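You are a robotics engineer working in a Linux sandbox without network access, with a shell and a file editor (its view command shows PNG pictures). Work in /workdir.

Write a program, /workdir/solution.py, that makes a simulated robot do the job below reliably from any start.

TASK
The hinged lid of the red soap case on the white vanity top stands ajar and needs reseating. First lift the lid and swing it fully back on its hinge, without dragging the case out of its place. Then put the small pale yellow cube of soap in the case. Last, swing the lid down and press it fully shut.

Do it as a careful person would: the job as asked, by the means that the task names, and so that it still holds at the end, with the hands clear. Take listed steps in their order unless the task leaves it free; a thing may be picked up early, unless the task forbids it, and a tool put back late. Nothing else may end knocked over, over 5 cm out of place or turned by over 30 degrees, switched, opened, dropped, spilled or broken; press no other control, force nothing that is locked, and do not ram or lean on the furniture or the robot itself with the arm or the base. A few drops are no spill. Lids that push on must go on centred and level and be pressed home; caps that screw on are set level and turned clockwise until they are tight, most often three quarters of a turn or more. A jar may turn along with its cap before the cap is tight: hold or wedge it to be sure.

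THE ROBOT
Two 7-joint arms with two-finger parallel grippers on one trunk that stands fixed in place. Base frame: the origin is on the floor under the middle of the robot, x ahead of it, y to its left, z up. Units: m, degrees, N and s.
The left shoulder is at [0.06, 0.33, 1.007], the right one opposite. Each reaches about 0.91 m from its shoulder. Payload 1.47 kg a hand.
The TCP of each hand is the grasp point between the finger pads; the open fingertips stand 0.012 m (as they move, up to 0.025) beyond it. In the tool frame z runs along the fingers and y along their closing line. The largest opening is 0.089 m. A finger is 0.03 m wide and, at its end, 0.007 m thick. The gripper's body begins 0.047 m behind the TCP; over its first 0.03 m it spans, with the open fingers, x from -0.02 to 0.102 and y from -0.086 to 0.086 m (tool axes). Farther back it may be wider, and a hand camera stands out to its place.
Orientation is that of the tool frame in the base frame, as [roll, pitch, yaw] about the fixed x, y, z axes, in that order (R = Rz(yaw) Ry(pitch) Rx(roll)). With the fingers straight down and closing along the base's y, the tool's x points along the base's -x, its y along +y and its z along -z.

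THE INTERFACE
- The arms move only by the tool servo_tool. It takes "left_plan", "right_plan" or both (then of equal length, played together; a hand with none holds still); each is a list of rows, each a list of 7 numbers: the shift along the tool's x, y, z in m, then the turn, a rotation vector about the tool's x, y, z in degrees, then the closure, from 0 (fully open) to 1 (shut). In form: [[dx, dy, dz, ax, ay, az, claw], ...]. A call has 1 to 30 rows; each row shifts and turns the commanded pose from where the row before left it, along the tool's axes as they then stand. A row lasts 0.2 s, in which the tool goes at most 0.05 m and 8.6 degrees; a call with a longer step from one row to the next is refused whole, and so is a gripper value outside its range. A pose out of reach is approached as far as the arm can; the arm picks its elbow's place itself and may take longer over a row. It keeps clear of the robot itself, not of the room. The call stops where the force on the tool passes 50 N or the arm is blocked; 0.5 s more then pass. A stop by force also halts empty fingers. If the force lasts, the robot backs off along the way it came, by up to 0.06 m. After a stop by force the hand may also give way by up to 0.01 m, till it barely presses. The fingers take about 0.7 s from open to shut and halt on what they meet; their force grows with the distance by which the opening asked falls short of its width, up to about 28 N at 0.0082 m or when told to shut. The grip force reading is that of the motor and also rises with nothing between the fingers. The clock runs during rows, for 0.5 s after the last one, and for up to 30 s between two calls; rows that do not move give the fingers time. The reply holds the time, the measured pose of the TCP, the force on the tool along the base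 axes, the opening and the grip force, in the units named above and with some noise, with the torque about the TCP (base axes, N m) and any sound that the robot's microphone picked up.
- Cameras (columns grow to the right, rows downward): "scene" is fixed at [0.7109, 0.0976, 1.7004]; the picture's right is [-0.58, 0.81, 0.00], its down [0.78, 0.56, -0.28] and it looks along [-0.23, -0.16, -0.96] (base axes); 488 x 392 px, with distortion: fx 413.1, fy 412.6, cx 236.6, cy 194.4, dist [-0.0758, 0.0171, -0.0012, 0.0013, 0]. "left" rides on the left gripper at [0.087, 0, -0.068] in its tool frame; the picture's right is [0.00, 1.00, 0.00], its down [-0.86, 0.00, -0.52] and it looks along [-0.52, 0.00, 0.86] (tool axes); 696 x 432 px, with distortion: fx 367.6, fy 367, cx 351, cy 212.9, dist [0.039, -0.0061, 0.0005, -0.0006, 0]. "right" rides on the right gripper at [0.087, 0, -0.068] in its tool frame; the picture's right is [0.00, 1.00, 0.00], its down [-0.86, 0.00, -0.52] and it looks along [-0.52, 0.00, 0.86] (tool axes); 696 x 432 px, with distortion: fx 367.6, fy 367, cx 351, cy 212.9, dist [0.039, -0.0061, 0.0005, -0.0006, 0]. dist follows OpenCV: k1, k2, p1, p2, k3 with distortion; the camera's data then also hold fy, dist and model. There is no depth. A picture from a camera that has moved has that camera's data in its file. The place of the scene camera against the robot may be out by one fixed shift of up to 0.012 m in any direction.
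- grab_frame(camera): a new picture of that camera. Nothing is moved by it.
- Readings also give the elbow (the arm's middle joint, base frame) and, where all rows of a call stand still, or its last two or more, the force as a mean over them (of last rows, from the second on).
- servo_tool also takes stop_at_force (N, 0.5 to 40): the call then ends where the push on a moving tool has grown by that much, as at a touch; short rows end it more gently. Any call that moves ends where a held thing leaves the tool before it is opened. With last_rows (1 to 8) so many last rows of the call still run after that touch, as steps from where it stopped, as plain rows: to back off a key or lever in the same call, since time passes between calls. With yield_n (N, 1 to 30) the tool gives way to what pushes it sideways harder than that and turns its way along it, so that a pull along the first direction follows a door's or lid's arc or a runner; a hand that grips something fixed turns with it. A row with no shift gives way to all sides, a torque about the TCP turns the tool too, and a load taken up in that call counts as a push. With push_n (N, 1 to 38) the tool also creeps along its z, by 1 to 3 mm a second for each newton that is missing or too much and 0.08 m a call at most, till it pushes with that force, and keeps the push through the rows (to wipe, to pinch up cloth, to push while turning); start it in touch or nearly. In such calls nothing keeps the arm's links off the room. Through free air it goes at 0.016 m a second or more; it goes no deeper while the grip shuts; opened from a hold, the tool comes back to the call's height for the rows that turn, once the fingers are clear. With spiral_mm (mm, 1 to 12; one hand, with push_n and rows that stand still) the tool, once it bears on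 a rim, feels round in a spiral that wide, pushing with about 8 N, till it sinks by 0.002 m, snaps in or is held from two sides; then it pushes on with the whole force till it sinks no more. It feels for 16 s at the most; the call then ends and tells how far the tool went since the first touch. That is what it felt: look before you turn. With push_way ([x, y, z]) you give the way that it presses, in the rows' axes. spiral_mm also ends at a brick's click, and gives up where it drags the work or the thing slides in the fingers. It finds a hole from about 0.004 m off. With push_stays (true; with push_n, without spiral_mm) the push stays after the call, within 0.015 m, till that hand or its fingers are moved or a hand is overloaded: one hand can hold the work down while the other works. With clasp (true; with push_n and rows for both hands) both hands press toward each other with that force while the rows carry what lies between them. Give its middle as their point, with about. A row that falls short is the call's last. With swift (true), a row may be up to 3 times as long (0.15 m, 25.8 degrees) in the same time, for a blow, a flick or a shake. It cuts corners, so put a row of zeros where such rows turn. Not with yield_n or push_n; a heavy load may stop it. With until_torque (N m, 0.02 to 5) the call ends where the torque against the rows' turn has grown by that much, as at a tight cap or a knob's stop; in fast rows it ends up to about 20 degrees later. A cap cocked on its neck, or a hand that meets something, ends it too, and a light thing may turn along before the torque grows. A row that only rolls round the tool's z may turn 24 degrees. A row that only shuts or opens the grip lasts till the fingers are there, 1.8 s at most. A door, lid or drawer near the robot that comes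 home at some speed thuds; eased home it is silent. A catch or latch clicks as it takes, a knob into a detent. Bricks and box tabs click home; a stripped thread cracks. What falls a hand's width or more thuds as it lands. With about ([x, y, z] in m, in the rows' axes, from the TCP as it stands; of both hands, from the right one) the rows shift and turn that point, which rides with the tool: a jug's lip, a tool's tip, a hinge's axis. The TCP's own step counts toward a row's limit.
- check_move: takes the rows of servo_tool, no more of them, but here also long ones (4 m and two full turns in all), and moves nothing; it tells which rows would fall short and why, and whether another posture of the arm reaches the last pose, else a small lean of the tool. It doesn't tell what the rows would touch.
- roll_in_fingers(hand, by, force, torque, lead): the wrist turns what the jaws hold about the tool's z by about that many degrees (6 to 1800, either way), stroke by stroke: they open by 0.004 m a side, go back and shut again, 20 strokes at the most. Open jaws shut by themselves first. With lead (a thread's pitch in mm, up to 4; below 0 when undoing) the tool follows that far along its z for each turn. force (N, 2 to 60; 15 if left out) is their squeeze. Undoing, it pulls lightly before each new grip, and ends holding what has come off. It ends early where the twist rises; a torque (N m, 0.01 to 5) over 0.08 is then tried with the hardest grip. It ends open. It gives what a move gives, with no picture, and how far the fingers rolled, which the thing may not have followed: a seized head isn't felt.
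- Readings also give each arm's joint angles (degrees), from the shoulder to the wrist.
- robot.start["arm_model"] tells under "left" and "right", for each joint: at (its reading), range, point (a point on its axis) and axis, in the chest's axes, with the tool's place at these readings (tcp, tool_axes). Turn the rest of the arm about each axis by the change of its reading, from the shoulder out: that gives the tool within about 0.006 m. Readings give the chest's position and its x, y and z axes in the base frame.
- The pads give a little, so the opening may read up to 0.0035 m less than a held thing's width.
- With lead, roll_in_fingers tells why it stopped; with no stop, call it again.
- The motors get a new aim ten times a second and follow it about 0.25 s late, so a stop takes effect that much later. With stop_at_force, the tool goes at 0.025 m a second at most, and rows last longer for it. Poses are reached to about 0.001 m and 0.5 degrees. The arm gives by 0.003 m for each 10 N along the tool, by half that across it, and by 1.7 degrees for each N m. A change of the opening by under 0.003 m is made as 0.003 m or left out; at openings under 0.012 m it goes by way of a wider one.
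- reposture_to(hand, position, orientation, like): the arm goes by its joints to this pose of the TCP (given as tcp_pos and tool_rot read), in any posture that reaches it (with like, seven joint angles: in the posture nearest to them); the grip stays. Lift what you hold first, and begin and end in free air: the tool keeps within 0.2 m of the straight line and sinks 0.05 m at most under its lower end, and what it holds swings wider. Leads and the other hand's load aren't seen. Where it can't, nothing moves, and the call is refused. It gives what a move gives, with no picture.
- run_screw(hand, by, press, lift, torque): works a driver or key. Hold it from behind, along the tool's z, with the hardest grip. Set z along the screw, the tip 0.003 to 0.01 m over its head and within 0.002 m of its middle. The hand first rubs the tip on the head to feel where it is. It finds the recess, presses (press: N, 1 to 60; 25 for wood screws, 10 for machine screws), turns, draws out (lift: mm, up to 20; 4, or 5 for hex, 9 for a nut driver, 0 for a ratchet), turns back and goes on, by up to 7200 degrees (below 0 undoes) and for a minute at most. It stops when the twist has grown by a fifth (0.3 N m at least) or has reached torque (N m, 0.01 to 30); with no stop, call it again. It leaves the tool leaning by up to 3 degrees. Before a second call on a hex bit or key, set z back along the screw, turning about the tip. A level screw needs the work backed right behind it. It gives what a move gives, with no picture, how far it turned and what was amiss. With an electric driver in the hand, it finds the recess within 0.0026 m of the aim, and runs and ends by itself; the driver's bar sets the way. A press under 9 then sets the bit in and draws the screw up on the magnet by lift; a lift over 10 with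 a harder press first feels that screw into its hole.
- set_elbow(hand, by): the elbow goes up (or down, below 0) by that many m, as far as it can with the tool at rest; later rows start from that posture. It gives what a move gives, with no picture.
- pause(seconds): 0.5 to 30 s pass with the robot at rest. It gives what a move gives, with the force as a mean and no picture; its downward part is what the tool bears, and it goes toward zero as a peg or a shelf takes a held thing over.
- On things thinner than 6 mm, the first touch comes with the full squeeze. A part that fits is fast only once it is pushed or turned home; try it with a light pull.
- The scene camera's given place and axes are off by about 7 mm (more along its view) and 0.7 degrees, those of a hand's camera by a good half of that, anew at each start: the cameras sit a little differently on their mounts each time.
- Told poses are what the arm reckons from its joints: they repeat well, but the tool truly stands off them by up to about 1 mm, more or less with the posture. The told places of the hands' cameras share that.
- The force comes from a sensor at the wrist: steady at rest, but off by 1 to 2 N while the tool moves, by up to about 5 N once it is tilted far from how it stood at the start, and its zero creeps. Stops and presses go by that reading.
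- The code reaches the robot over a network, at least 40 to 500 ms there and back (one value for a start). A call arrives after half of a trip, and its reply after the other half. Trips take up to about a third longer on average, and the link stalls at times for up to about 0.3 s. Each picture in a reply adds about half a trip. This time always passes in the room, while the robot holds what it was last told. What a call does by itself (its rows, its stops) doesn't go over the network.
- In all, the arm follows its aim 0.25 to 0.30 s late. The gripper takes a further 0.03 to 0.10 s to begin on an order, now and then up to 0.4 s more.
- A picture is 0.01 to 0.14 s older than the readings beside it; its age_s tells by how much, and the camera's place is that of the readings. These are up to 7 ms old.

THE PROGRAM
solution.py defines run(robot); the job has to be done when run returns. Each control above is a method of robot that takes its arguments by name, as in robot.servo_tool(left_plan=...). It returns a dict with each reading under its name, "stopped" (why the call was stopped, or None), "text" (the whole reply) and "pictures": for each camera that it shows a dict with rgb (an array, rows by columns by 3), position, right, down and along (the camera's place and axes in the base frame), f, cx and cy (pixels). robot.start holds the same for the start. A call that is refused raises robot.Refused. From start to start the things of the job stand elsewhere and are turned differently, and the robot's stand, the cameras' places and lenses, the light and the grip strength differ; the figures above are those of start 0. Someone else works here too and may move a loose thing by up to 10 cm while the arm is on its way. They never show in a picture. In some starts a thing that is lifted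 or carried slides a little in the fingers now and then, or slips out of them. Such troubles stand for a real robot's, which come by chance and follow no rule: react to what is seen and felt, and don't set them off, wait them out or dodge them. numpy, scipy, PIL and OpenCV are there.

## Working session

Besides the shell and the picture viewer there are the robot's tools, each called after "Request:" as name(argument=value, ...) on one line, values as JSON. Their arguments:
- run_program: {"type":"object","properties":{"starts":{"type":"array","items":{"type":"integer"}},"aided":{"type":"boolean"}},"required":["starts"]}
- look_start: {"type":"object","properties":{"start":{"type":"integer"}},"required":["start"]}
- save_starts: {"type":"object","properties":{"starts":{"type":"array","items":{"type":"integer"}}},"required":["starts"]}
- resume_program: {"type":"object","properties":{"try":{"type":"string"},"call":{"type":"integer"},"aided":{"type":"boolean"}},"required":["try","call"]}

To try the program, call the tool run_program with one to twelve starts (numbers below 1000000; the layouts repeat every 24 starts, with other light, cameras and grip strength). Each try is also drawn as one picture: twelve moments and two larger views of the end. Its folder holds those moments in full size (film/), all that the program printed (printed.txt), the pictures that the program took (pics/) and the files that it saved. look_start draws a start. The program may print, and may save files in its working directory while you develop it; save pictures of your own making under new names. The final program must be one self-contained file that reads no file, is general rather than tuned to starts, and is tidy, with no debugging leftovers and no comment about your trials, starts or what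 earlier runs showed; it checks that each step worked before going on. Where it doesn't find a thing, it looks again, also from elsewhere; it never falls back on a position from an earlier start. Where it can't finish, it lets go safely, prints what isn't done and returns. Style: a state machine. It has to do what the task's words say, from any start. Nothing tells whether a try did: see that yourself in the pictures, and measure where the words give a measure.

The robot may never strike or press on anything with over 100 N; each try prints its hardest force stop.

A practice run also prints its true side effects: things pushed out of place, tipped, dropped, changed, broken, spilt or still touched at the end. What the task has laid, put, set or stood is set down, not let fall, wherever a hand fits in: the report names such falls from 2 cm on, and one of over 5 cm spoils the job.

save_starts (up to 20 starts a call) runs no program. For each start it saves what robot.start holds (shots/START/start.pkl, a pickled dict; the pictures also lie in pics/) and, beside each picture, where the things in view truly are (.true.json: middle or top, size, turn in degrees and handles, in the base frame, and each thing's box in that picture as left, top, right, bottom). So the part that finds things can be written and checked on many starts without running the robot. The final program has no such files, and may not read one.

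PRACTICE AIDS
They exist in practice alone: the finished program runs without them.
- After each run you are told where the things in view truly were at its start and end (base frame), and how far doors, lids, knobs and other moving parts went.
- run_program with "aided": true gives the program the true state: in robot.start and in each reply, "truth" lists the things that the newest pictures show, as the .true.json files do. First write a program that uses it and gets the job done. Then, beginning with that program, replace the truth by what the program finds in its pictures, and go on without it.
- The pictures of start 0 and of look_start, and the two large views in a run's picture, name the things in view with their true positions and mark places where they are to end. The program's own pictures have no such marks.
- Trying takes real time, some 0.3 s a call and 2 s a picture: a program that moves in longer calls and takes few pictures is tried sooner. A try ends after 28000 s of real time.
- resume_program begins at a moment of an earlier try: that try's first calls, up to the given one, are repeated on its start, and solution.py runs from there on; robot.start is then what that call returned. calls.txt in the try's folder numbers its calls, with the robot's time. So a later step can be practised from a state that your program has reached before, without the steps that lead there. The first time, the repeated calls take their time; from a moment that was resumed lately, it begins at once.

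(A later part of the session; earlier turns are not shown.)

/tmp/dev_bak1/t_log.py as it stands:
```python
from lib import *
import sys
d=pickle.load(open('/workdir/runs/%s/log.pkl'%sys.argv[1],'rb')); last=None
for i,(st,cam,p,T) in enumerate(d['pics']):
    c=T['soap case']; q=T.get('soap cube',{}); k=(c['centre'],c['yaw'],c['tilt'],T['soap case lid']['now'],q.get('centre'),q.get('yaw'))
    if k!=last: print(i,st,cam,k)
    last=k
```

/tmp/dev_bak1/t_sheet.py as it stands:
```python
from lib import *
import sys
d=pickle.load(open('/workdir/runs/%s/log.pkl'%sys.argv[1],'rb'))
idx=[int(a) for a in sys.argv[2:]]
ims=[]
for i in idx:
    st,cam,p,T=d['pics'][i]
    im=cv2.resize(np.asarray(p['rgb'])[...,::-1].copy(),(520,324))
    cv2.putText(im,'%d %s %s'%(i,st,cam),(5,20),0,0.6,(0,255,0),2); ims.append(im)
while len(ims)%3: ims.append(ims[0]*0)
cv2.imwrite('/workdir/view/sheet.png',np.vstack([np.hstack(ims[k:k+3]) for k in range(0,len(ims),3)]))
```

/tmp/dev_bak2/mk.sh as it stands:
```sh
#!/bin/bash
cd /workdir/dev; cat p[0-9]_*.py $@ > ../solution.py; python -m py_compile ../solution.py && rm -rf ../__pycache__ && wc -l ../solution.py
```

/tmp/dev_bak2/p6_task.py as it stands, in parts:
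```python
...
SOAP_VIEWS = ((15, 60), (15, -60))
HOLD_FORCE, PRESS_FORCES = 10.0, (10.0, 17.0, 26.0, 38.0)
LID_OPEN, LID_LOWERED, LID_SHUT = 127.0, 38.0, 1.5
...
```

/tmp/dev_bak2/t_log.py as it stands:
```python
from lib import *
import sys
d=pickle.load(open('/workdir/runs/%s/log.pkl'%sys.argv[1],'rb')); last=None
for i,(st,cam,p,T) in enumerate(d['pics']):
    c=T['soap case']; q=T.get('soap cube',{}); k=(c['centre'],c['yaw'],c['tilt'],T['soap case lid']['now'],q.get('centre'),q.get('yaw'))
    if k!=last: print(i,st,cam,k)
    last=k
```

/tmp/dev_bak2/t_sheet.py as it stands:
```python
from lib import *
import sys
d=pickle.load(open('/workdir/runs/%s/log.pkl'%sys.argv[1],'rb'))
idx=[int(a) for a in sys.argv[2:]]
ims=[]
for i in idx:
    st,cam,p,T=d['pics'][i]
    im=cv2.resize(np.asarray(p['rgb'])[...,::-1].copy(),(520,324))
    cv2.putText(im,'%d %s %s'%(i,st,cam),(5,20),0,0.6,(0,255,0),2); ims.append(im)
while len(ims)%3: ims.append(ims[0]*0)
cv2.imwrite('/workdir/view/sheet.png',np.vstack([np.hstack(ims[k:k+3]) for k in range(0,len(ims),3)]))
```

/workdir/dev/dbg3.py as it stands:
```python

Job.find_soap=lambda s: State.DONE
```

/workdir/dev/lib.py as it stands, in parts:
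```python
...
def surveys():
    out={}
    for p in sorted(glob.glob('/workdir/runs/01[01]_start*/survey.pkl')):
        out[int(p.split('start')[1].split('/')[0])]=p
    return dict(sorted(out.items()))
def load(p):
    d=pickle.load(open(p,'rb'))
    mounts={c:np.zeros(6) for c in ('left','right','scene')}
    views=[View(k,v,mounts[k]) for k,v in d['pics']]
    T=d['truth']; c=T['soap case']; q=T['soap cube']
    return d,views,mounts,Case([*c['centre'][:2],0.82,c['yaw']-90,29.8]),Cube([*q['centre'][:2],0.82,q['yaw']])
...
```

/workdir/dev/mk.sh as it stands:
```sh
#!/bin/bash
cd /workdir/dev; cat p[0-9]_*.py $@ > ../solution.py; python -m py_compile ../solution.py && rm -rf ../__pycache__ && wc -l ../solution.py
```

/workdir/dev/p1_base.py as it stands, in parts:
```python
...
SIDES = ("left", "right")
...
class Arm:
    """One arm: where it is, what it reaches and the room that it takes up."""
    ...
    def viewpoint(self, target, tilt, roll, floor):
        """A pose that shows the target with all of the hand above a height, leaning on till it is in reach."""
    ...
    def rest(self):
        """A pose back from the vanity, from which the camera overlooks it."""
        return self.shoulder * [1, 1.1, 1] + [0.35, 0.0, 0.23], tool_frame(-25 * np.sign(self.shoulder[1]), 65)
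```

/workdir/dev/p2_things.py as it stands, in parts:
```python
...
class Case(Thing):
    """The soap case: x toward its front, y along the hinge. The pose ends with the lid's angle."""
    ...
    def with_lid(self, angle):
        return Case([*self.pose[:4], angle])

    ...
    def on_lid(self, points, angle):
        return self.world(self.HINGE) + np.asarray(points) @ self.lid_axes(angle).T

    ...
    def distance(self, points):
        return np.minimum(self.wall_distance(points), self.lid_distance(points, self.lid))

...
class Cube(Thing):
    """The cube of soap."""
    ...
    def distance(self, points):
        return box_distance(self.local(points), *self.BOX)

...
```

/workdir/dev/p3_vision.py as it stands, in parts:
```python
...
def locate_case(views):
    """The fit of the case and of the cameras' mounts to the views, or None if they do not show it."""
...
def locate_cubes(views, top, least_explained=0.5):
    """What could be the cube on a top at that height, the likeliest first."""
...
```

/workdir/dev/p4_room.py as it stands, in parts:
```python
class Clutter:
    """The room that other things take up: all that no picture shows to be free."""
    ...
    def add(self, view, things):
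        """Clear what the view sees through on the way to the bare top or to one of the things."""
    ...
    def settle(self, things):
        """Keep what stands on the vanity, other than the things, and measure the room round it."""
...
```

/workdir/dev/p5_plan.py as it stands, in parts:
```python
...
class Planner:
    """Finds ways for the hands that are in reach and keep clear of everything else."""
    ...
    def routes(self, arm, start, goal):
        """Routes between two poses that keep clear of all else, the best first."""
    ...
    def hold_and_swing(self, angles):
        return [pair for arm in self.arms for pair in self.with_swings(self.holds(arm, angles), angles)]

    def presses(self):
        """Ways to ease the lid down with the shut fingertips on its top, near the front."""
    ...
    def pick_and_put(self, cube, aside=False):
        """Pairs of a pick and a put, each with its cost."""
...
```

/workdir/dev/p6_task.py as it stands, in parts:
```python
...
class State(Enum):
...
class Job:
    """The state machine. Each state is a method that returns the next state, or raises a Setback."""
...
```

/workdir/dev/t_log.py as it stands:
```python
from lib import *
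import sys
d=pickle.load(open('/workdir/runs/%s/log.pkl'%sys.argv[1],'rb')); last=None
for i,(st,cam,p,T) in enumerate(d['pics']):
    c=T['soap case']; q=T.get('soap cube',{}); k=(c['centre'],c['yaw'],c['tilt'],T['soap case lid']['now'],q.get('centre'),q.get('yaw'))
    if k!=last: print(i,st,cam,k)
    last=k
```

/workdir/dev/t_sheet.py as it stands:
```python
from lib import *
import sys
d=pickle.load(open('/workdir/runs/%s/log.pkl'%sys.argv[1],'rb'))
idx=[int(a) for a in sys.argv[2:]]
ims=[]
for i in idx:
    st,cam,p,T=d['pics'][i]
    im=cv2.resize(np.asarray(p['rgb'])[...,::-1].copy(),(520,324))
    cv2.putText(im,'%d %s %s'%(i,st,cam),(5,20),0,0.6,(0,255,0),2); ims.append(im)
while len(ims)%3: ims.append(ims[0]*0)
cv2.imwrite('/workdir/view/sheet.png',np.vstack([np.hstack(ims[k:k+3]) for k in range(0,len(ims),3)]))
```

Request:
resume_program(try="023_start2", call=167, aided=true)

```text
start 2: the program ran to its end; ended at 565 s after 82 calls; force stops 0; side effects: soap case was pushed out of place; picture: runs/028_start2/film.png
truly, at the start (base frame, m): soap case lid middle [0.635, 0.157, 0.875], turned to 29.8 degrees (shut 0.0, open 130.0); soap cube middle [0.74, -0.029, 0.832], turned -49.0 degrees; soap case middle [0.633, 0.164, 0.836], turned -163.0 degrees; drinking glass middle [0.569, 0.39, 0.868], turned -90.0 degrees; hair roller middle [0.689, 0.35, 0.851], turned -90.0 degrees; hair roller middle [0.689, 0.41, 0.851], turned -90.0 degrees
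truly, at the end (base frame, m): soap case lid middle [0.579, 0.131, 0.876], turned to 130.0 degrees (shut 0.0, open 130.0); soap cube middle [0.74, -0.029, 0.832], turned -49.0 degrees; soap case middle [0.63, 0.163, 0.836], turned 123.0 degrees; brush head middle [0.678, 0.57, 1.032], turned to -0.0 degrees (shut 0.0, open 360.0); drinking glass middle [0.569, 0.39, 0.868], turned -90.0 degrees
truly, parts that move: soap case lid turns from 0 (shut) to 130 (open) degrees: 29.8 at the start, 28.1 to 130 on the way, 130 at the end; brush head turns from 0 (shut) to 360 (open) degrees: -0 at the start, -0 to -0 on the way, -0 at the end; roller heater switch turns from -9 (shut) to 9 (open) degrees: -9 at the start, -9 to -9 on the way, -9 at the end; vaporiser switch turns from -9 (shut) to 9 (open) degrees: -9 at the start, -9 to -9 on the way, -9 at the end; toothbrush button slides from 0 (shut) to 3 (open) mm: -0 at the start, -0 to -0 on the way, -0 at the end; charger contact lid turns from 0 (shut) to 100 (open) degrees: 100 at the start, 100 to 100 on the way, 100 at the end; hair dryer switch turns from -9 (shut) to 9 (open) degrees: -9 at the start, -9 to -9 on the way, -9 at the end; vanity top right drawer slides from 0 (shut) to 362 (open) mm: 0 at the start, 0 to 0 on the way, 0 at the end
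#33 t446 ([1.7, 0.1, 1.4, 0.1, 1.3], 28.3) OPEN_LID
  plan | r 2.59 t40 h69 c-36 | l* 0.00 t20 h-149 c121
   stop at 1.5 after 1 calls
#82 t562 ([0.8, 1.5, 1.0, -0.5, 1.4], 130.0) FIND_SOAP
Done: the lid was swung back, the soap is in the case and the lid is shut.
end t562 calls 82 pics 20 cpu 17
```

```bash
cd /workdir && python dev/t_log.py $(ls runs | tail -1) | cut -c1-110; sed -i 's/HOLD_FORCE=10.0/HOLD_FORCE=15.0/' dev/dbg3.py; dev/mk.sh dbg.py dbg3.py
```

```text
0 None left ([0.631, 0.163, 0.836], 121.0, 0, 28.3, [0.74, -0.029, 0.832], -49.0)
12 OPEN_LID left ([0.633, 0.165, 0.836], 122.0, 0, 28.2, [0.74, -0.029, 0.832], -49.0)
15 OPEN_LID left ([0.63, 0.163, 0.836], 123.0, 0, 130.0, [0.74, -0.029, 0.832], -49.0)
1445 ../solution.py
```

Request:
resume_program(try="023_start2", call=167, aided=true)

```text
start 2: the program ran to its end; ended at 568 s after 83 calls; force stops 0; side effects: soap case was pushed out of place; picture: runs/029_start2/film.png
truly, at the start (base frame, m): soap case lid middle [0.635, 0.157, 0.875], turned to 29.8 degrees (shut 0.0, open 130.0); soap cube middle [0.74, -0.029, 0.832], turned -49.0 degrees; soap case middle [0.633, 0.164, 0.836], turned -163.0 degrees; drinking glass middle [0.569, 0.39, 0.868], turned -90.0 degrees; hair roller middle [0.689, 0.35, 0.851], turned -90.0 degrees; hair roller middle [0.689, 0.41, 0.851], turned -90.0 degrees
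truly, at the end (base frame, m): soap case lid middle [0.581, 0.132, 0.876], turned to 130.0 degrees (shut 0.0, open 130.0); soap cube middle [0.74, -0.029, 0.832], turned -49.0 degrees; soap case middle [0.632, 0.164, 0.836], turned 122.0 degrees; brush head middle [0.678, 0.57, 1.032], turned to -0.0 degrees (shut 0.0, open 360.0); drinking glass middle [0.569, 0.39, 0.868], turned -90.0 degrees
truly, parts that move: soap case lid turns from 0 (shut) to 130 (open) degrees: 29.8 at the start, 28.1 to 130 on the way, 130 at the end; brush head turns from 0 (shut) to 360 (open) degrees: -0 at the start, -0 to -0 on the way, -0 at the end; roller heater switch turns from -9 (shut) to 9 (open) degrees: -9 at the start, -9 to -9 on the way, -9 at the end; vaporiser switch turns from -9 (shut) to 9 (open) degrees: -9 at the start, -9 to -9 on the way, -9 at the end; toothbrush button slides from 0 (shut) to 3 (open) mm: -0 at the start, -0 to -0 on the way, -0 at the end; charger contact lid turns from 0 (shut) to 100 (open) degrees: 100 at the start, 100 to 100 on the way, 100 at the end; hair dryer switch turns from -9 (shut) to 9 (open) degrees: -9 at the start, -9 to -9 on the way, -9 at the end; vanity top right drawer slides from 0 (shut) to 362 (open) mm: 0 at the start, 0 to 0 on the way, 0 at the end
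#33 t448 ([1.8, 0.2, 1.4, 0.2, 1.2], 28.3) OPEN_LID
  plan | r 2.59 t40 h69 c-36 | l* 0.00 t20 h-149 c121
   track 0.77 5.6
   stop at 2.9 after 1 calls
#83 t567 ([1.0, 1.3, 1.0, 0.1, 1.3], 130.0) FIND_SOAP
Done: the lid was swung back, the soap is in the case and the lid is shut.
end t567 calls 83 pics 20 cpu 19
```

```bash
cd /workdir && python dev/t_log.py $(ls runs | tail -1) | cut -c1-110
```

```text
0 None left ([0.631, 0.163, 0.836], 121.0, 0, 28.3, [0.74, -0.029, 0.832], -49.0)
12 OPEN_LID left ([0.634, 0.166, 0.836], 122.0, 0, 28.2, [0.74, -0.029, 0.832], -49.0)
15 OPEN_LID left ([0.632, 0.164, 0.836], 122.0, 0, 130.0, [0.74, -0.029, 0.832], -49.0)
```

```bash
cd /workdir && sed -i 's/^HOLD_FORCE, PRESS_FORCES = 10.0,/HOLD_FORCE, PRESS_FORCES = 12.0,/' dev/p6_task.py && grep -n "HOLD_FORCE\|HOLD_LEAN" dev/p[0-9]_*.py && cat > dev/dbg3.py <<'EOF'

Job.find_soap=lambda s: State.DONE
EOF
dev/mk.sh dbg.py dbg3.py
```

```text
dev/p5_plan.py:7:HOLD_LEAN = 10.0
dev/p5_plan.py:124:        above = touch + LANDING * (UP + np.tan(np.radians(HOLD_LEAN)) * outward)
dev/p6_task.py:97:HOLD_FORCE, PRESS_FORCES = 12.0, (10.0, 17.0, 26.0, 38.0)
dev/p6_task.py:417:            self.body.push(hold.arm, unit(hold.places[-1] - hold.places[-2]), HOLD_FORCE, push_stays=True)
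1444 ../solution.py
```

Request:
resume_program(try="023_start10", call=164, aided=true)

```text
start 10: the program ran to its end; ended at 469 s after 80 calls; force stops 0; side effects: soap case was pushed out of place; picture: runs/030_start10/film.png
truly, at the start (base frame, m): soap case lid middle [0.644, 0.131, 0.875], turned to 29.8 degrees (shut 0.0, open 130.0); soap cube middle [0.567, -0.236, 0.832], turned -81.0 degrees; soap case middle [0.65, 0.128, 0.836], turned 61.0 degrees; drinking glass middle [0.569, 0.34, 0.868], turned -90.0 degrees; hair dryer middle [0.749, -0.22, 0.852], turned -90.0 degrees
truly, at the end (base frame, m): soap case lid middle [0.598, 0.097, 0.876], turned to 130.0 degrees (shut 0.0, open 130.0); soap cube middle [0.567, -0.236, 0.832], turned -81.0 degrees; soap case middle [0.648, 0.131, 0.836], turned 124.0 degrees; brush head middle [0.678, 0.52, 1.032], turned to -0.0 degrees (shut 0.0, open 360.0); drinking glass middle [0.569, 0.34, 0.868], turned -90.0 degrees; toothbrush button middle [0.674, 0.52, 0.91], slid to -0.0 (shut 0.0, open 0.003)
truly, parts that move: soap case lid turns from 0 (shut) to 130 (open) degrees: 29.8 at the start, 28.1 to 130 on the way, 130 at the end; toothbrush button slides from 0 (shut) to 3 (open) mm: -0 at the start, -0 to -0 on the way, -0 at the end; roller heater switch turns from -9 (shut) to 9 (open) degrees: -9 at the start, -9 to -9 on the way, -9 at the end; vaporiser switch turns from -9 (shut) to 9 (open) degrees: -9 at the start, -9 to -9 on the way, -9 at the end; charger contact lid turns from 0 (shut) to 100 (open) degrees: 100 at the start, 100 to 100 on the way, 100 at the end; hair dryer switch turns from -9 (shut) to 9 (open) degrees: -9 at the start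, -9 to -9 on the way, -9 at the end; vanity top right drawer slides from 0 (shut) to 362 (open) mm: 0 at the start, 0 to 0 on the way, 0 at the end; vanity top middle drawer slides from 0 (shut) to 362 (open) mm: 0 at the start, 0 to 0 on the way, 0 at the end
#33 t371 ([0.0, 0.8, 1.4, -0.4, 0.8], 28.4) OPEN_LID
  plan | r 2.62 t40 h69 c-36 | l 0.43 t15 h-57 c-147
   stop at 0.8 after 1 calls
#80 t469 ([0.0, 0.3, 1.6, -0.1, 0.3], 130.0) FIND_SOAP
Done: the lid was swung back, the soap is in the case and the lid is shut.
end t469 calls 80 pics 20 cpu 19
```

```bash
cd /workdir && python dev/t_log.py $(ls runs | tail -1) | cut -c1-110; dev/mk.sh dbg.py
```

```text
0 None left ([0.649, 0.129, 0.836], 123.0, 0, 28.4, [0.567, -0.236, 0.832], -81.0)
12 OPEN_LID left ([0.651, 0.132, 0.836], 123.0, 0, 28.2, [0.567, -0.236, 0.832], -81.0)
15 OPEN_LID left ([0.648, 0.131, 0.836], 124.0, 0, 130.0, [0.567, -0.236, 0.832], -81.0)
1442 ../solution.py
```

Request:
run_program(starts=[4,52,3,13], aided=true)

```text
start 4: the program ran to its end; ended at 512 s after 268 calls; force stops 0; side effects: none; picture: runs/031_start4/film.png
truly, at the start (base frame, m): soap case lid middle [0.649, -0.082, 0.875], turned to 29.8 degrees (shut 0.0, open 130.0); soap cube middle [0.57, -0.208, 0.832], turned -86.0 degrees; soap case middle [0.65, -0.075, 0.836], turned 168.0 degrees; drinking glass middle [0.569, 0.34, 0.868], turned -90.0 degrees
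truly, at the end (base frame, m): soap case lid middle [0.652, -0.079, 0.858], turned to -0.0 degrees (shut 0.0, open 130.0); soap case middle [0.652, -0.08, 0.836], turned 168.0 degrees; brush head middle [0.678, 0.52, 1.032], turned to -0.0 degrees (shut 0.0, open 360.0); drinking glass middle [0.569, 0.34, 0.868], turned -90.0 degrees; toothbrush button middle [0.674, 0.52, 0.91], slid to -0.0 (shut 0.0, open 0.003)
truly, parts that move: soap case lid turns from 0 (shut) to 130 (open) degrees: 29.8 at the start, -0 to 130 on the way, -0 at the end; toothbrush button slides from 0 (shut) to 3 (open) mm: -0 at the start, -0 to -0 on the way, -0 at the end; brush head turns from 0 (shut) to 360 (open) degrees: -0 at the start, -0 to -0 on the way, -0 at the end; charger contact lid turns from 0 (shut) to 100 (open) degrees: 100 at the start, 100 to 100 on the way, 100 at the end; vaporiser switch turns from -9 (shut) to 9 (open) degrees: -9 at the start, -9 to -9 on the way, -9 at the end; roller heater switch turns from -9 (shut) to 9 (open) degrees: -9 at the start, -9 to -9 on the way, -9 at the end; hair dryer switch turns from -9 (shut) to 9 (open) degrees: -9 at the start, -9 to -9 on the way, -9 at the end; vanity top right drawer slides from 0 (shut) to 362 (open) mm: 0 at the start, 0 to 0 on the way, 0 at the end
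#35 t65 ([0.1, 0.4, 3.4, 0.1, -0.4], 29.8) OPEN_LID
  plan | l 0.96 t57 h-90 c-0 | r* 0.17 t52 h-38 c15
   stop at 3.7 after 1 calls
#82 t165 ([0.8, 0.7, 2.0, -0.2, 0.9], 129.9) FIND_SOAP
  plan | r 0.14 t15 h4 c4 | r 0.01 t15 h79 c79
Setback in taking the soap: the cube is no longer where it was
#138 t259 ([-0.0, 1.1, 3.9, -0.4, 0.5], 129.9) FIND_SOAP
  plan | r 0.00 t0 h97 c97 | r 0.00 t0 h82 c82
#189 t355 ([0.2, 1.1, 3.7, -0.6, 0.7], 129.9) LOWER_LID
  plan | l 0.05 t25 h-45 c45 | r 0.02 t38 h53 c-102
   track 0.69 4.4
#237 t455 ([0.5, 1.0, 3.5, 0.4, -0.7], 36.7) PRESS_LID
   #247 r 17.4  F [-5.2, -1.6, 18.4] z 0.8905 heard: click
#268 t512 ([0.0, 1.0, 3.4, 0.4, -1.6], -0.0) DONE
Done: the lid was swung back, the soap is in the case and the lid is shut.
end t512 calls 268 pics 66 cpu 64

start 52: the program ran to its end; ended at 754 s after 317 calls; force stops 0; side effects: none; picture: runs/031_start52/film.png
truly, at the start (base frame, m): soap case lid middle [0.649, -0.082, 0.875], turned to 29.8 degrees (shut 0.0, open 130.0); soap cube middle [0.57, -0.208, 0.832], turned -86.0 degrees; soap case middle [0.65, -0.075, 0.836], turned 168.0 degrees; drinking glass middle [0.569, 0.34, 0.868], turned -90.0 degrees
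truly, at the end (base frame, m): soap case lid middle [0.657, -0.077, 0.858], turned to -0.0 degrees (shut 0.0, open 130.0); soap case middle [0.657, -0.078, 0.836], turned 175.0 degrees; brush head middle [0.678, 0.52, 1.032], turned to -0.0 degrees (shut 0.0, open 360.0); drinking glass middle [0.569, 0.34, 0.868], turned -90.0 degrees; toothbrush button middle [0.674, 0.52, 0.91], slid to -0.0 (shut 0.0, open 0.003)
truly, parts that move: soap case lid turns from 0 (shut) to 130 (open) degrees: 29.8 at the start, -0 to 130 on the way, -0 at the end; brush head turns from 0 (shut) to 360 (open) degrees: -0 at the start, -0 to -0 on the way, -0 at the end; toothbrush button slides from 0 (shut) to 3 (open) mm: -0 at the start, -0 to -0 on the way, -0 at the end; charger contact lid turns from 0 (shut) to 100 (open) degrees: 100 at the start, 100 to 100 on the way, 100 at the end; vaporiser switch turns from -9 (shut) to 9 (open) degrees: -9 at the start, -9 to -9 on the way, -9 at the end; roller heater switch turns from -9 (shut) to 9 (open) degrees: -9 at the start, -9 to -9 on the way, -9 at the end; hair dryer switch turns from -9 (shut) to 9 (open) degrees: -9 at the start, -9 to -9 on the way, -9 at the end; vanity top right drawer slides from 0 (shut) to 362 (open) mm: 0 at the start, 0 to 0 on the way, 0 at the end
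#35 t81 ([-0.3, 0.3, 2.6, 0.4, -0.3], 29.8) OPEN_LID
  plan | r 0.56 t65 h-15 c75 | l 0.18 t40 h-102 c-102
   stop at -3.4 after 2 calls
   track 0.84 9.3
#83 t209 ([0.1, 0.8, 1.3, 0.2, 0.8], 119.9) OPEN_LID
  plan | l 0.04 t25 h-60 c30 | r 0.00 t20 h84 c-96
   track 0.59 4.9
   stop at 3.3 after 1 calls
#130 t334 ([0.0, -0.0, 1.4, -0.1, 0.9], 129.8) FIND_SOAP
  plan | r 0.05 t15 h4 c4 | r 0.01 t15 h79 c79
Setback in taking the soap: the cube is no longer where it was
#186 t452 ([-0.2, 0.1, 3.1, 0.0, 0.8], 129.8) FIND_SOAP
  plan | r 0.00 t0 h94 c94 | r 0.00 t0 h94 c94
#237 t563 ([-0.9, -0.1, 3.4, 0.1, 0.7], 129.8) LOWER_LID
  plan | l 0.04 t25 h-60 c30 | r 0.04 t29 h53 c-95
   track 0.56 5.2
#284 t676 ([-0.5, 0.0, 3.3, -0.2, -0.4], 37.7) PRESS_LID
   #295 r 24.9  F [-3.3, -1.2, 24.9] z 0.8912 heard: click
#317 t752 ([-0.5, 0.6, 3.2, -0.5, -0.2], -0.0) DONE
Done: the lid was swung back, the soap is in the case and the lid is shut.
end t752 calls 317 pics 77 cpu 71

start 3: the program ran to its end; ended at 630 s after 267 calls; force stops 0; side effects: none; picture: runs/031_start3/film.png
truly, at the start (base frame, m): soap case lid middle [0.602, 0.064, 0.875], turned to 29.8 degrees (shut 0.0, open 130.0); soap cube middle [0.604, -0.025, 0.832], turned -100.0 degrees; soap case middle [0.609, 0.063, 0.836], turned 85.0 degrees; drinking glass middle [0.569, 0.29, 0.868], turned -90.0 degrees; hair roller middle [0.689, 0.25, 0.851], turned -90.0 degrees
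truly, at the end (base frame, m): soap case lid middle [0.607, 0.063, 0.858], turned to -0.0 degrees (shut 0.0, open 130.0); soap case middle [0.607, 0.063, 0.836], turned 85.0 degrees; brush head middle [0.678, 0.47, 1.032], turned to -0.0 degrees (shut 0.0, open 360.0); drinking glass middle [0.569, 0.29, 0.868], turned -90.0 degrees; toothbrush button middle [0.674, 0.47, 0.91], slid to -0.0 (shut 0.0, open 0.003)
truly, parts that move: soap case lid turns from 0 (shut) to 130 (open) degrees: 29.8 at the start, -0 to 130 on the way, -0 at the end; toothbrush button slides from 0 (shut) to 3 (open) mm: -0 at the start, -0 to -0 on the way, -0 at the end; brush head turns from 0 (shut) to 360 (open) degrees: -0 at the start, -0 to -0 on the way, -0 at the end; roller heater switch turns from -9 (shut) to 9 (open) degrees: -9 at the start, -9 to -9 on the way, -9 at the end; vaporiser switch turns from -9 (shut) to 9 (open) degrees: -9 at the start, -9 to -9 on the way, -9 at the end; charger contact lid turns from 0 (shut) to 100 (open) degrees: 100 at the start, 100 to 100 on the way, 100 at the end; hair dryer switch turns from -9 (shut) to 9 (open) degrees: -9 at the start, -9 to -9 on the way, -9 at the end; vanity top right drawer slides from 0 (shut) to 362 (open) mm: 0 at the start, 0 to 0 on the way, 0 at the end
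#35 t83 ([0.0, -0.4, -1.4, -0.4, 1.1], 29.8) OPEN_LID
  plan | r 0.30 t40 h99 c-6 | l* 0.15 t18 h-128 c87
   stop at 1.4 after 1 calls
#83 t205 ([-0.0, -0.7, -0.8, -0.6, -0.2], 130.0) FIND_SOAP
  plan | l 0.01 t0 h80 c80 | l 0.00 t0 h-10 c-10
Setback in taking the soap: the cube is no longer where it was
#139 t334 ([0.2, -0.8, -0.1, -0.4, 0.7], 130.0) FIND_SOAP
  plan | l 0.01 t0 h80 c80 | l 0.00 t0 h-10 c-10
#190 t452 ([-0.5, -0.7, -0.1, -0.5, -0.2], 130.0) LOWER_LID
  plan | r 0.06 t25 h105 c15 | l 0.00 t25 h-6 c-6
#237 t559 ([0.0, 0.2, -0.2, -0.5, 0.8], 36.8) PRESS_LID
   #246 l 10.0  F [-1.8, 0.8, 7.8] z 0.888 heard: click
#267 t627 ([-0.6, -0.4, -0.2, -0.5, -0.5], -0.0) DONE
Done: the lid was swung back, the soap is in the case and the lid is shut.
end t627 calls 267 pics 66 cpu 55

start 13: the program ran to its end; ended at 408 s after 210 calls; force stops 0; side effects: none; picture: runs/031_start13/film.png
truly, at the start (base frame, m): soap case lid middle [0.626, 0.089, 0.875], turned to 29.8 degrees (shut 0.0, open 130.0); soap cube middle [0.777, 0.071, 0.832], turned -9.0 degrees; soap case middle [0.633, 0.087, 0.836], turned 72.0 degrees; drinking glass middle [0.569, 0.34, 0.868], turned -90.0 degrees; hair roller middle [0.689, 0.3, 0.851], turned -90.0 degrees; hair roller middle [0.689, 0.36, 0.851], turned -90.0 degrees; hair dryer middle [0.749, -0.22, 0.852], turned -90.0 degrees
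truly, at the end (base frame, m): soap case lid middle [0.63, 0.087, 0.858], turned to -0.0 degrees (shut 0.0, open 130.0); soap case middle [0.63, 0.087, 0.836], turned 72.0 degrees; brush head middle [0.678, 0.52, 1.032], turned to -0.0 degrees (shut 0.0, open 360.0); drinking glass middle [0.569, 0.34, 0.868], turned -90.0 degrees; toothbrush button middle [0.674, 0.52, 0.91], slid to -0.0 (shut 0.0, open 0.003)
truly, parts that move: soap case lid turns from 0 (shut) to 130 (open) degrees: 29.8 at the start, -0 to 130 on the way, -0 at the end; brush head turns from 0 (shut) to 360 (open) degrees: -0 at the start, -0 to -0 on the way, -0 at the end; toothbrush button slides from 0 (shut) to 3 (open) mm: -0 at the start, -0 to -0 on the way, -0 at the end; roller heater switch turns from -9 (shut) to 9 (open) degrees: -9 at the start, -9 to -9 on the way, -9 at the end; vaporiser switch turns from -9 (shut) to 9 (open) degrees: -9 at the start, -9 to -9 on the way, -9 at the end; charger contact lid turns from 0 (shut) to 100 (open) degrees: 100 at the start, 100 to 100 on the way, 100 at the end; hair dryer switch turns from -9 (shut) to 9 (open) degrees: -9 at the start, -9 to -9 on the way, -9 at the end; vanity top right drawer slides from 0 (shut) to 362 (open) mm: 0 at the start, 0 to 0 on the way, 0 at the end
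#35 t69 ([-0.2, -1.1, 1.3, 0.3, 1.2], 29.8) OPEN_LID
  plan | r 0.26 t40 h99 c-6 | l* 0.18 t0 h162 c72
   stop at 3.7 after 1 calls
#82 t170 ([0.0, -1.6, 1.4, -0.3, -0.2], 130.0) FIND_SOAP
  plan | l 0.54 t30 h-11 c-11 | l 0.56 t15 h-11 c-11
#133 t257 ([0.2, -1.6, 1.4, -0.3, 0.1], 130.0) LOWER_LID
  plan | r 0.04 t25 h90 c-0 | l 0.00 t25 h-17 c-17
#180 t350 ([0.6, -1.2, 1.4, 0.2, -0.4], 37.5) PRESS_LID
   #189 l 10.1  F [-2.3, 0.4, 9.8] z 0.8878 heard: click
#210 t407 ([-0.3, -1.5, 1.4, 0.2, 0.1], -0.0) DONE
Done: the lid was swung back, the soap is in the case and the lid is shut.
end t407 calls 210 pics 52 cpu 45
```

```bash
cd /workdir && python dev/t_log.py 031_start52 | cut -c1-110; sed -n 36,70p runs/031_start52/calls.txt | tr '\n' ';'; python dev/t_sheet.py 031_start52 9 10 11 12 13 14 15 16 19
```

```text
0 None left ([0.65, -0.075, 0.836], 168.0, 0, 29.8, [0.57, -0.208, 0.832], -86.0)
12 OPEN_LID left ([0.651, -0.076, 0.836], 168.0, 0, 29.7, [0.57, -0.208, 0.832], -86.0)
15 OPEN_LID left ([0.654, -0.075, 0.836], 174.0, 0, 119.9, [0.57, -0.208, 0.832], -86.0)
23 OPEN_LID left ([0.657, -0.078, 0.836], 174.0, 0, 116.6, [0.57, -0.208, 0.832], -86.0)
26 OPEN_LID left ([0.655, -0.076, 0.836], 175.0, 0, 129.8, [0.57, -0.208, 0.832], -86.0)
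35 FIND_SOAP right ([0.655, -0.076, 0.836], 175.0, 0, 129.8, [0.557, -0.263, 0.832], -86.0)
50 FIND_SOAP left ([0.655, -0.076, 0.836], 175.0, 0, 129.8, [0.655, -0.077, 0.883], -86.0)
53 FIND_SOAP left ([0.655, -0.076, 0.836], 175.0, 0, 129.8, [0.655, -0.077, 0.836], -86.0)
61 LOWER_LID left ([0.658, -0.08, 0.836], 174.0, 0, 128.4, [0.658, -0.08, 0.836], -87.0)
62 LOWER_LID right ([0.658, -0.08, 0.836], 174.0, 0, 128.3, [0.658, -0.08, 0.836], -87.0)
64 LOWER_LID left ([0.656, -0.077, 0.836], 175.0, 0, 37.7, [0.656, -0.077, 0.836], -86.0)
72 PRESS_LID left ([0.657, -0.078, 0.836], 175.0, 0, -0.0, [0.657, -0.078, 0.836], -86.0)
36 95.1 s check_move;37 96.3 s check_move;38 97.3 s check_move;39 103.8 s servo_tool;40 106.2 s servo_tool;41 106.7 s grab_frame;42 107.5 s grab_frame;43 108.2 s grab_frame;44 112.6 s servo_tool;45 116.1 s servo_tool;46 117.3 s check_move;47 118.3 s check_move;48 125.8 s servo_tool;49 128.0 s servo_tool;50 128.5 s grab_frame;51 129.3 s grab_frame;52 130.1 s grab_frame;53 134.3 s servo_tool;54 139.6 s servo_tool;55 142.9 s servo_tool;56 145.7 s servo_tool;57 147.3 s servo_tool;58 151.1 s servo_tool;59 152.2 s check_move;60 159.4 s servo_tool;61 160.7 s reposture_to;62 162.3 s servo_tool;63 164.0 s servo_tool;64 165.7 s servo_tool;65 169.5 s servo_tool;66 170.4 s check_move;67 175.5 s servo_tool;68 176.8 s reposture_to;69 177.9 s check_move;70 185.3 s servo_tool;
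```

View /workdir/view/sheet.png

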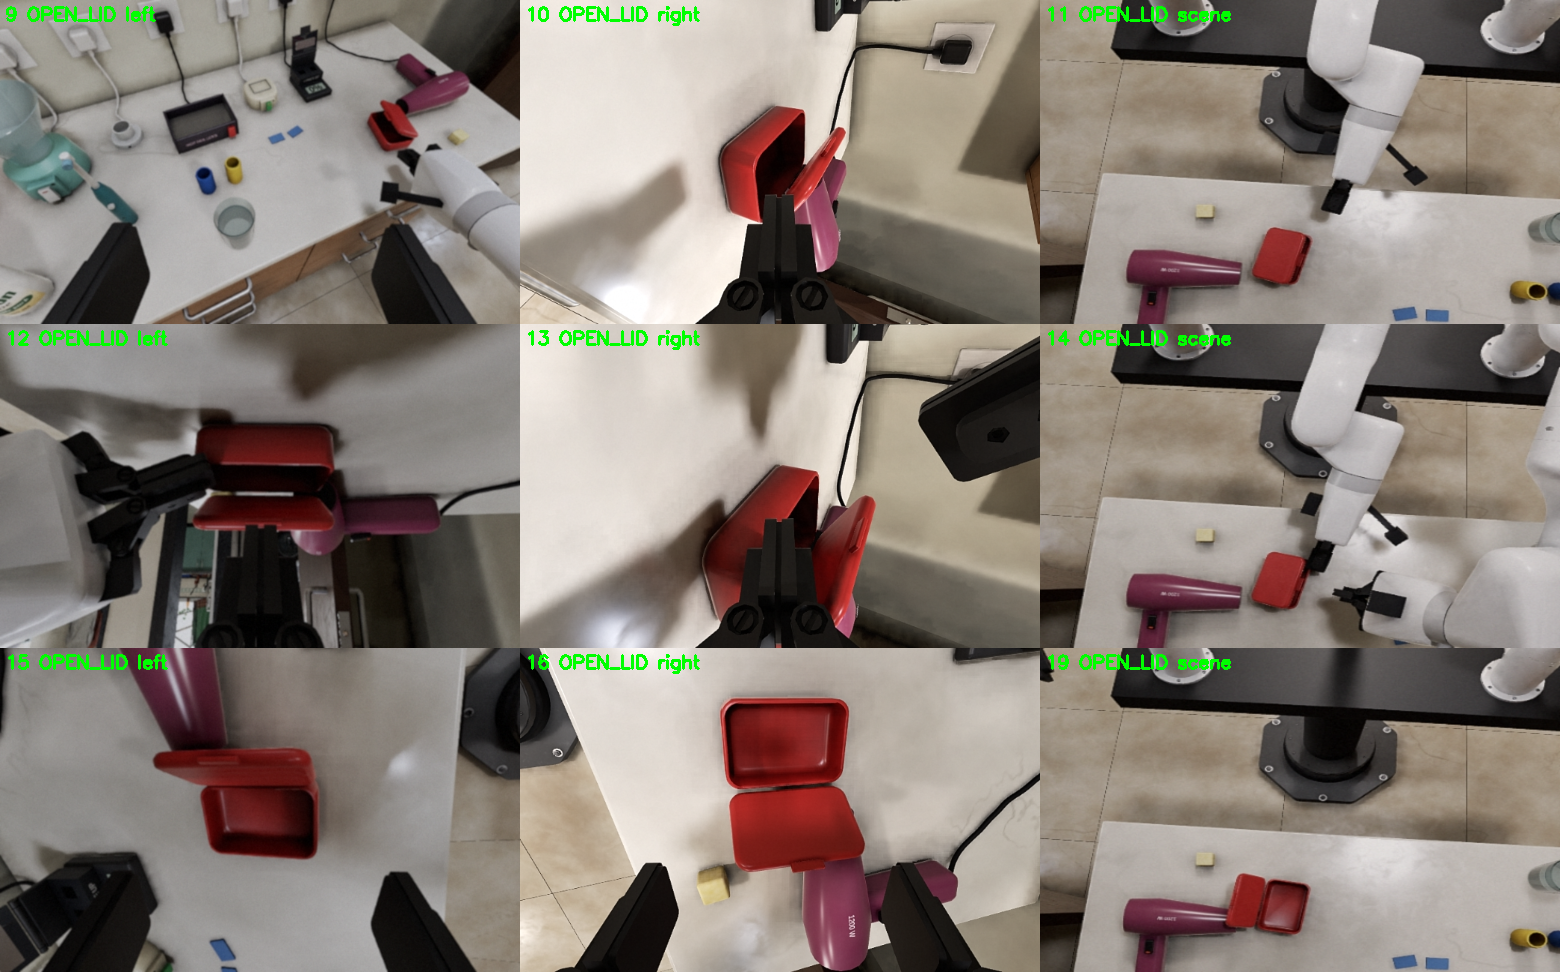

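```bash
cd /workdir/dev && python - <<'EOF'
from lib import *
d=pickle.load(open('/workdir/runs/031_start52/log.pkl','rb')); last=None
for i,(st,cam,p,T) in enumerate(d['pics']):
    k=(T.get('hair dryer',{}).get('centre'),T.get('hair dryer',{}).get('yaw'))
    if k!=last: print('dryer',i,st,k)
    last=k
W=pickle.load(open('/tmp/worlds.pkl','rb')); w=W[6]
case=Case(w['case']); case=Case([*case.foot,-93,130]); C=Clutter(case.foot[2]); C.room,C.ground,C.front=w['room'],w['ground'],w['front']
for a in (90,110,130): print(a,'room behind lid',np.round(1e3*C.distance(case.on_lid([(0.068,y,0.01) for y in (-0.05,-0.033,0,0.033,0.05)],a))))
EOF
cat > t_reg.py <<'EOF'
from lib import *
import sys,hashlib
from multiprocessing import Pool
W=pickle.load(open('/tmp/worlds.pkl','rb'))
def sig(P):
    return [(len(P),)]+[(round(float(c),5),[np.round(np.r_[a.places.ravel(),a.frame.ravel()],5).tolist() for a in acts]) for c,acts in sorted(P,key=lambda x:x[0])[:3]]
def one(s):
    w=W[s]; arms=[Arm(x,w['start']) for x in SIDES]; case=Case(w['case']); cube=Cube(w['cube'])
    C=Clutter(case.foot[2]); C.room,C.ground,C.front=w['room'],w['ground'],w['front']
    o=[sig(Planner(arms,case,C).hold_and_swing(np.linspace(case.lid,130,11)))]
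    P=Planner(arms,case.with_lid(130),C)
    o+=[sig(P.hold_and_swing(np.linspace(130,38,11))),sig(P.pick_and_put(cube)),sig(Planner(arms,case,C).pick_and_put(cube,True))]
    o.append(sig([(a.cost,[a]) for a in Planner(arms,case.with_lid(37),C).presses()]))
    o.append([np.round([np.r_[p,f.ravel()] for p,f in r],5).tolist() for r in P.routes(arms[0],arms[0].rest(),arms[0].viewpoint(case.middle,15,65,0.96))[:2]])
    return o
def vis(s):
    d,views,mounts,tc,tq=load(surveys()[s]); f=locate_case(views)
    for c,ch in f.mount_changes.items(): mounts[c]+=ch
    C=Clutter(f.thing.foot[2])
    for v in views[4:]: C.add(v,[f.thing])
    C.settle([f.thing])
    return [np.round(f.thing.pose,6).tolist(),[np.round(q.pose,6).tolist() for q in locate_cubes(views,f.thing.foot[2])],round(float(C.room.sum()),3),C.front]
with Pool(2) as p: R=p.map(one,[0,3,4,5,11,13,19,20])+p.map(vis,[0,4,11,20])
if sys.argv[1]=='save': pickle.dump(R,open('/tmp/reg.pkl','wb')); print('saved')
else: print([[a==b for a,b in zip(x,y)] if x!=y else True for x,y in zip(R,pickle.load(open('/tmp/reg.pkl','rb')))])
EOF
time python t_reg.py save; python -m pyflakes --version; python -m pycodestyle --version; awk 'length>120{print FILENAME": "FNR": "length}' p[0-9]_*.py
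```

```text
dryer 0 None (None, None)
dryer 3 None ([0.749, -0.22, 0.852], -90.0)
dryer 15 OPEN_LID ([0.75, -0.225, 0.852], -89.0)
dryer 26 OPEN_LID ([0.75, -0.232, 0.852], -86.0)
90 room behind lid [50. 38. 30. 38. 44.]
110 room behind lid [37. 22.  7. 16. 27.]
130 room behind lid [27. 12.  0.  3. 15.]
saved
p1_base.py: 191: 127
p2_things.py: 10: 121
p4_room.py: 31: 121
p4_room.py: 41: 122
p5_plan.py: 204: 127
p5_plan.py: 209: 136
real	0m48.685s
user	1m26.045s
sys	0m4.931s
python3.13: No module named pyflakes
python3.13: No module named pycodestyle
```

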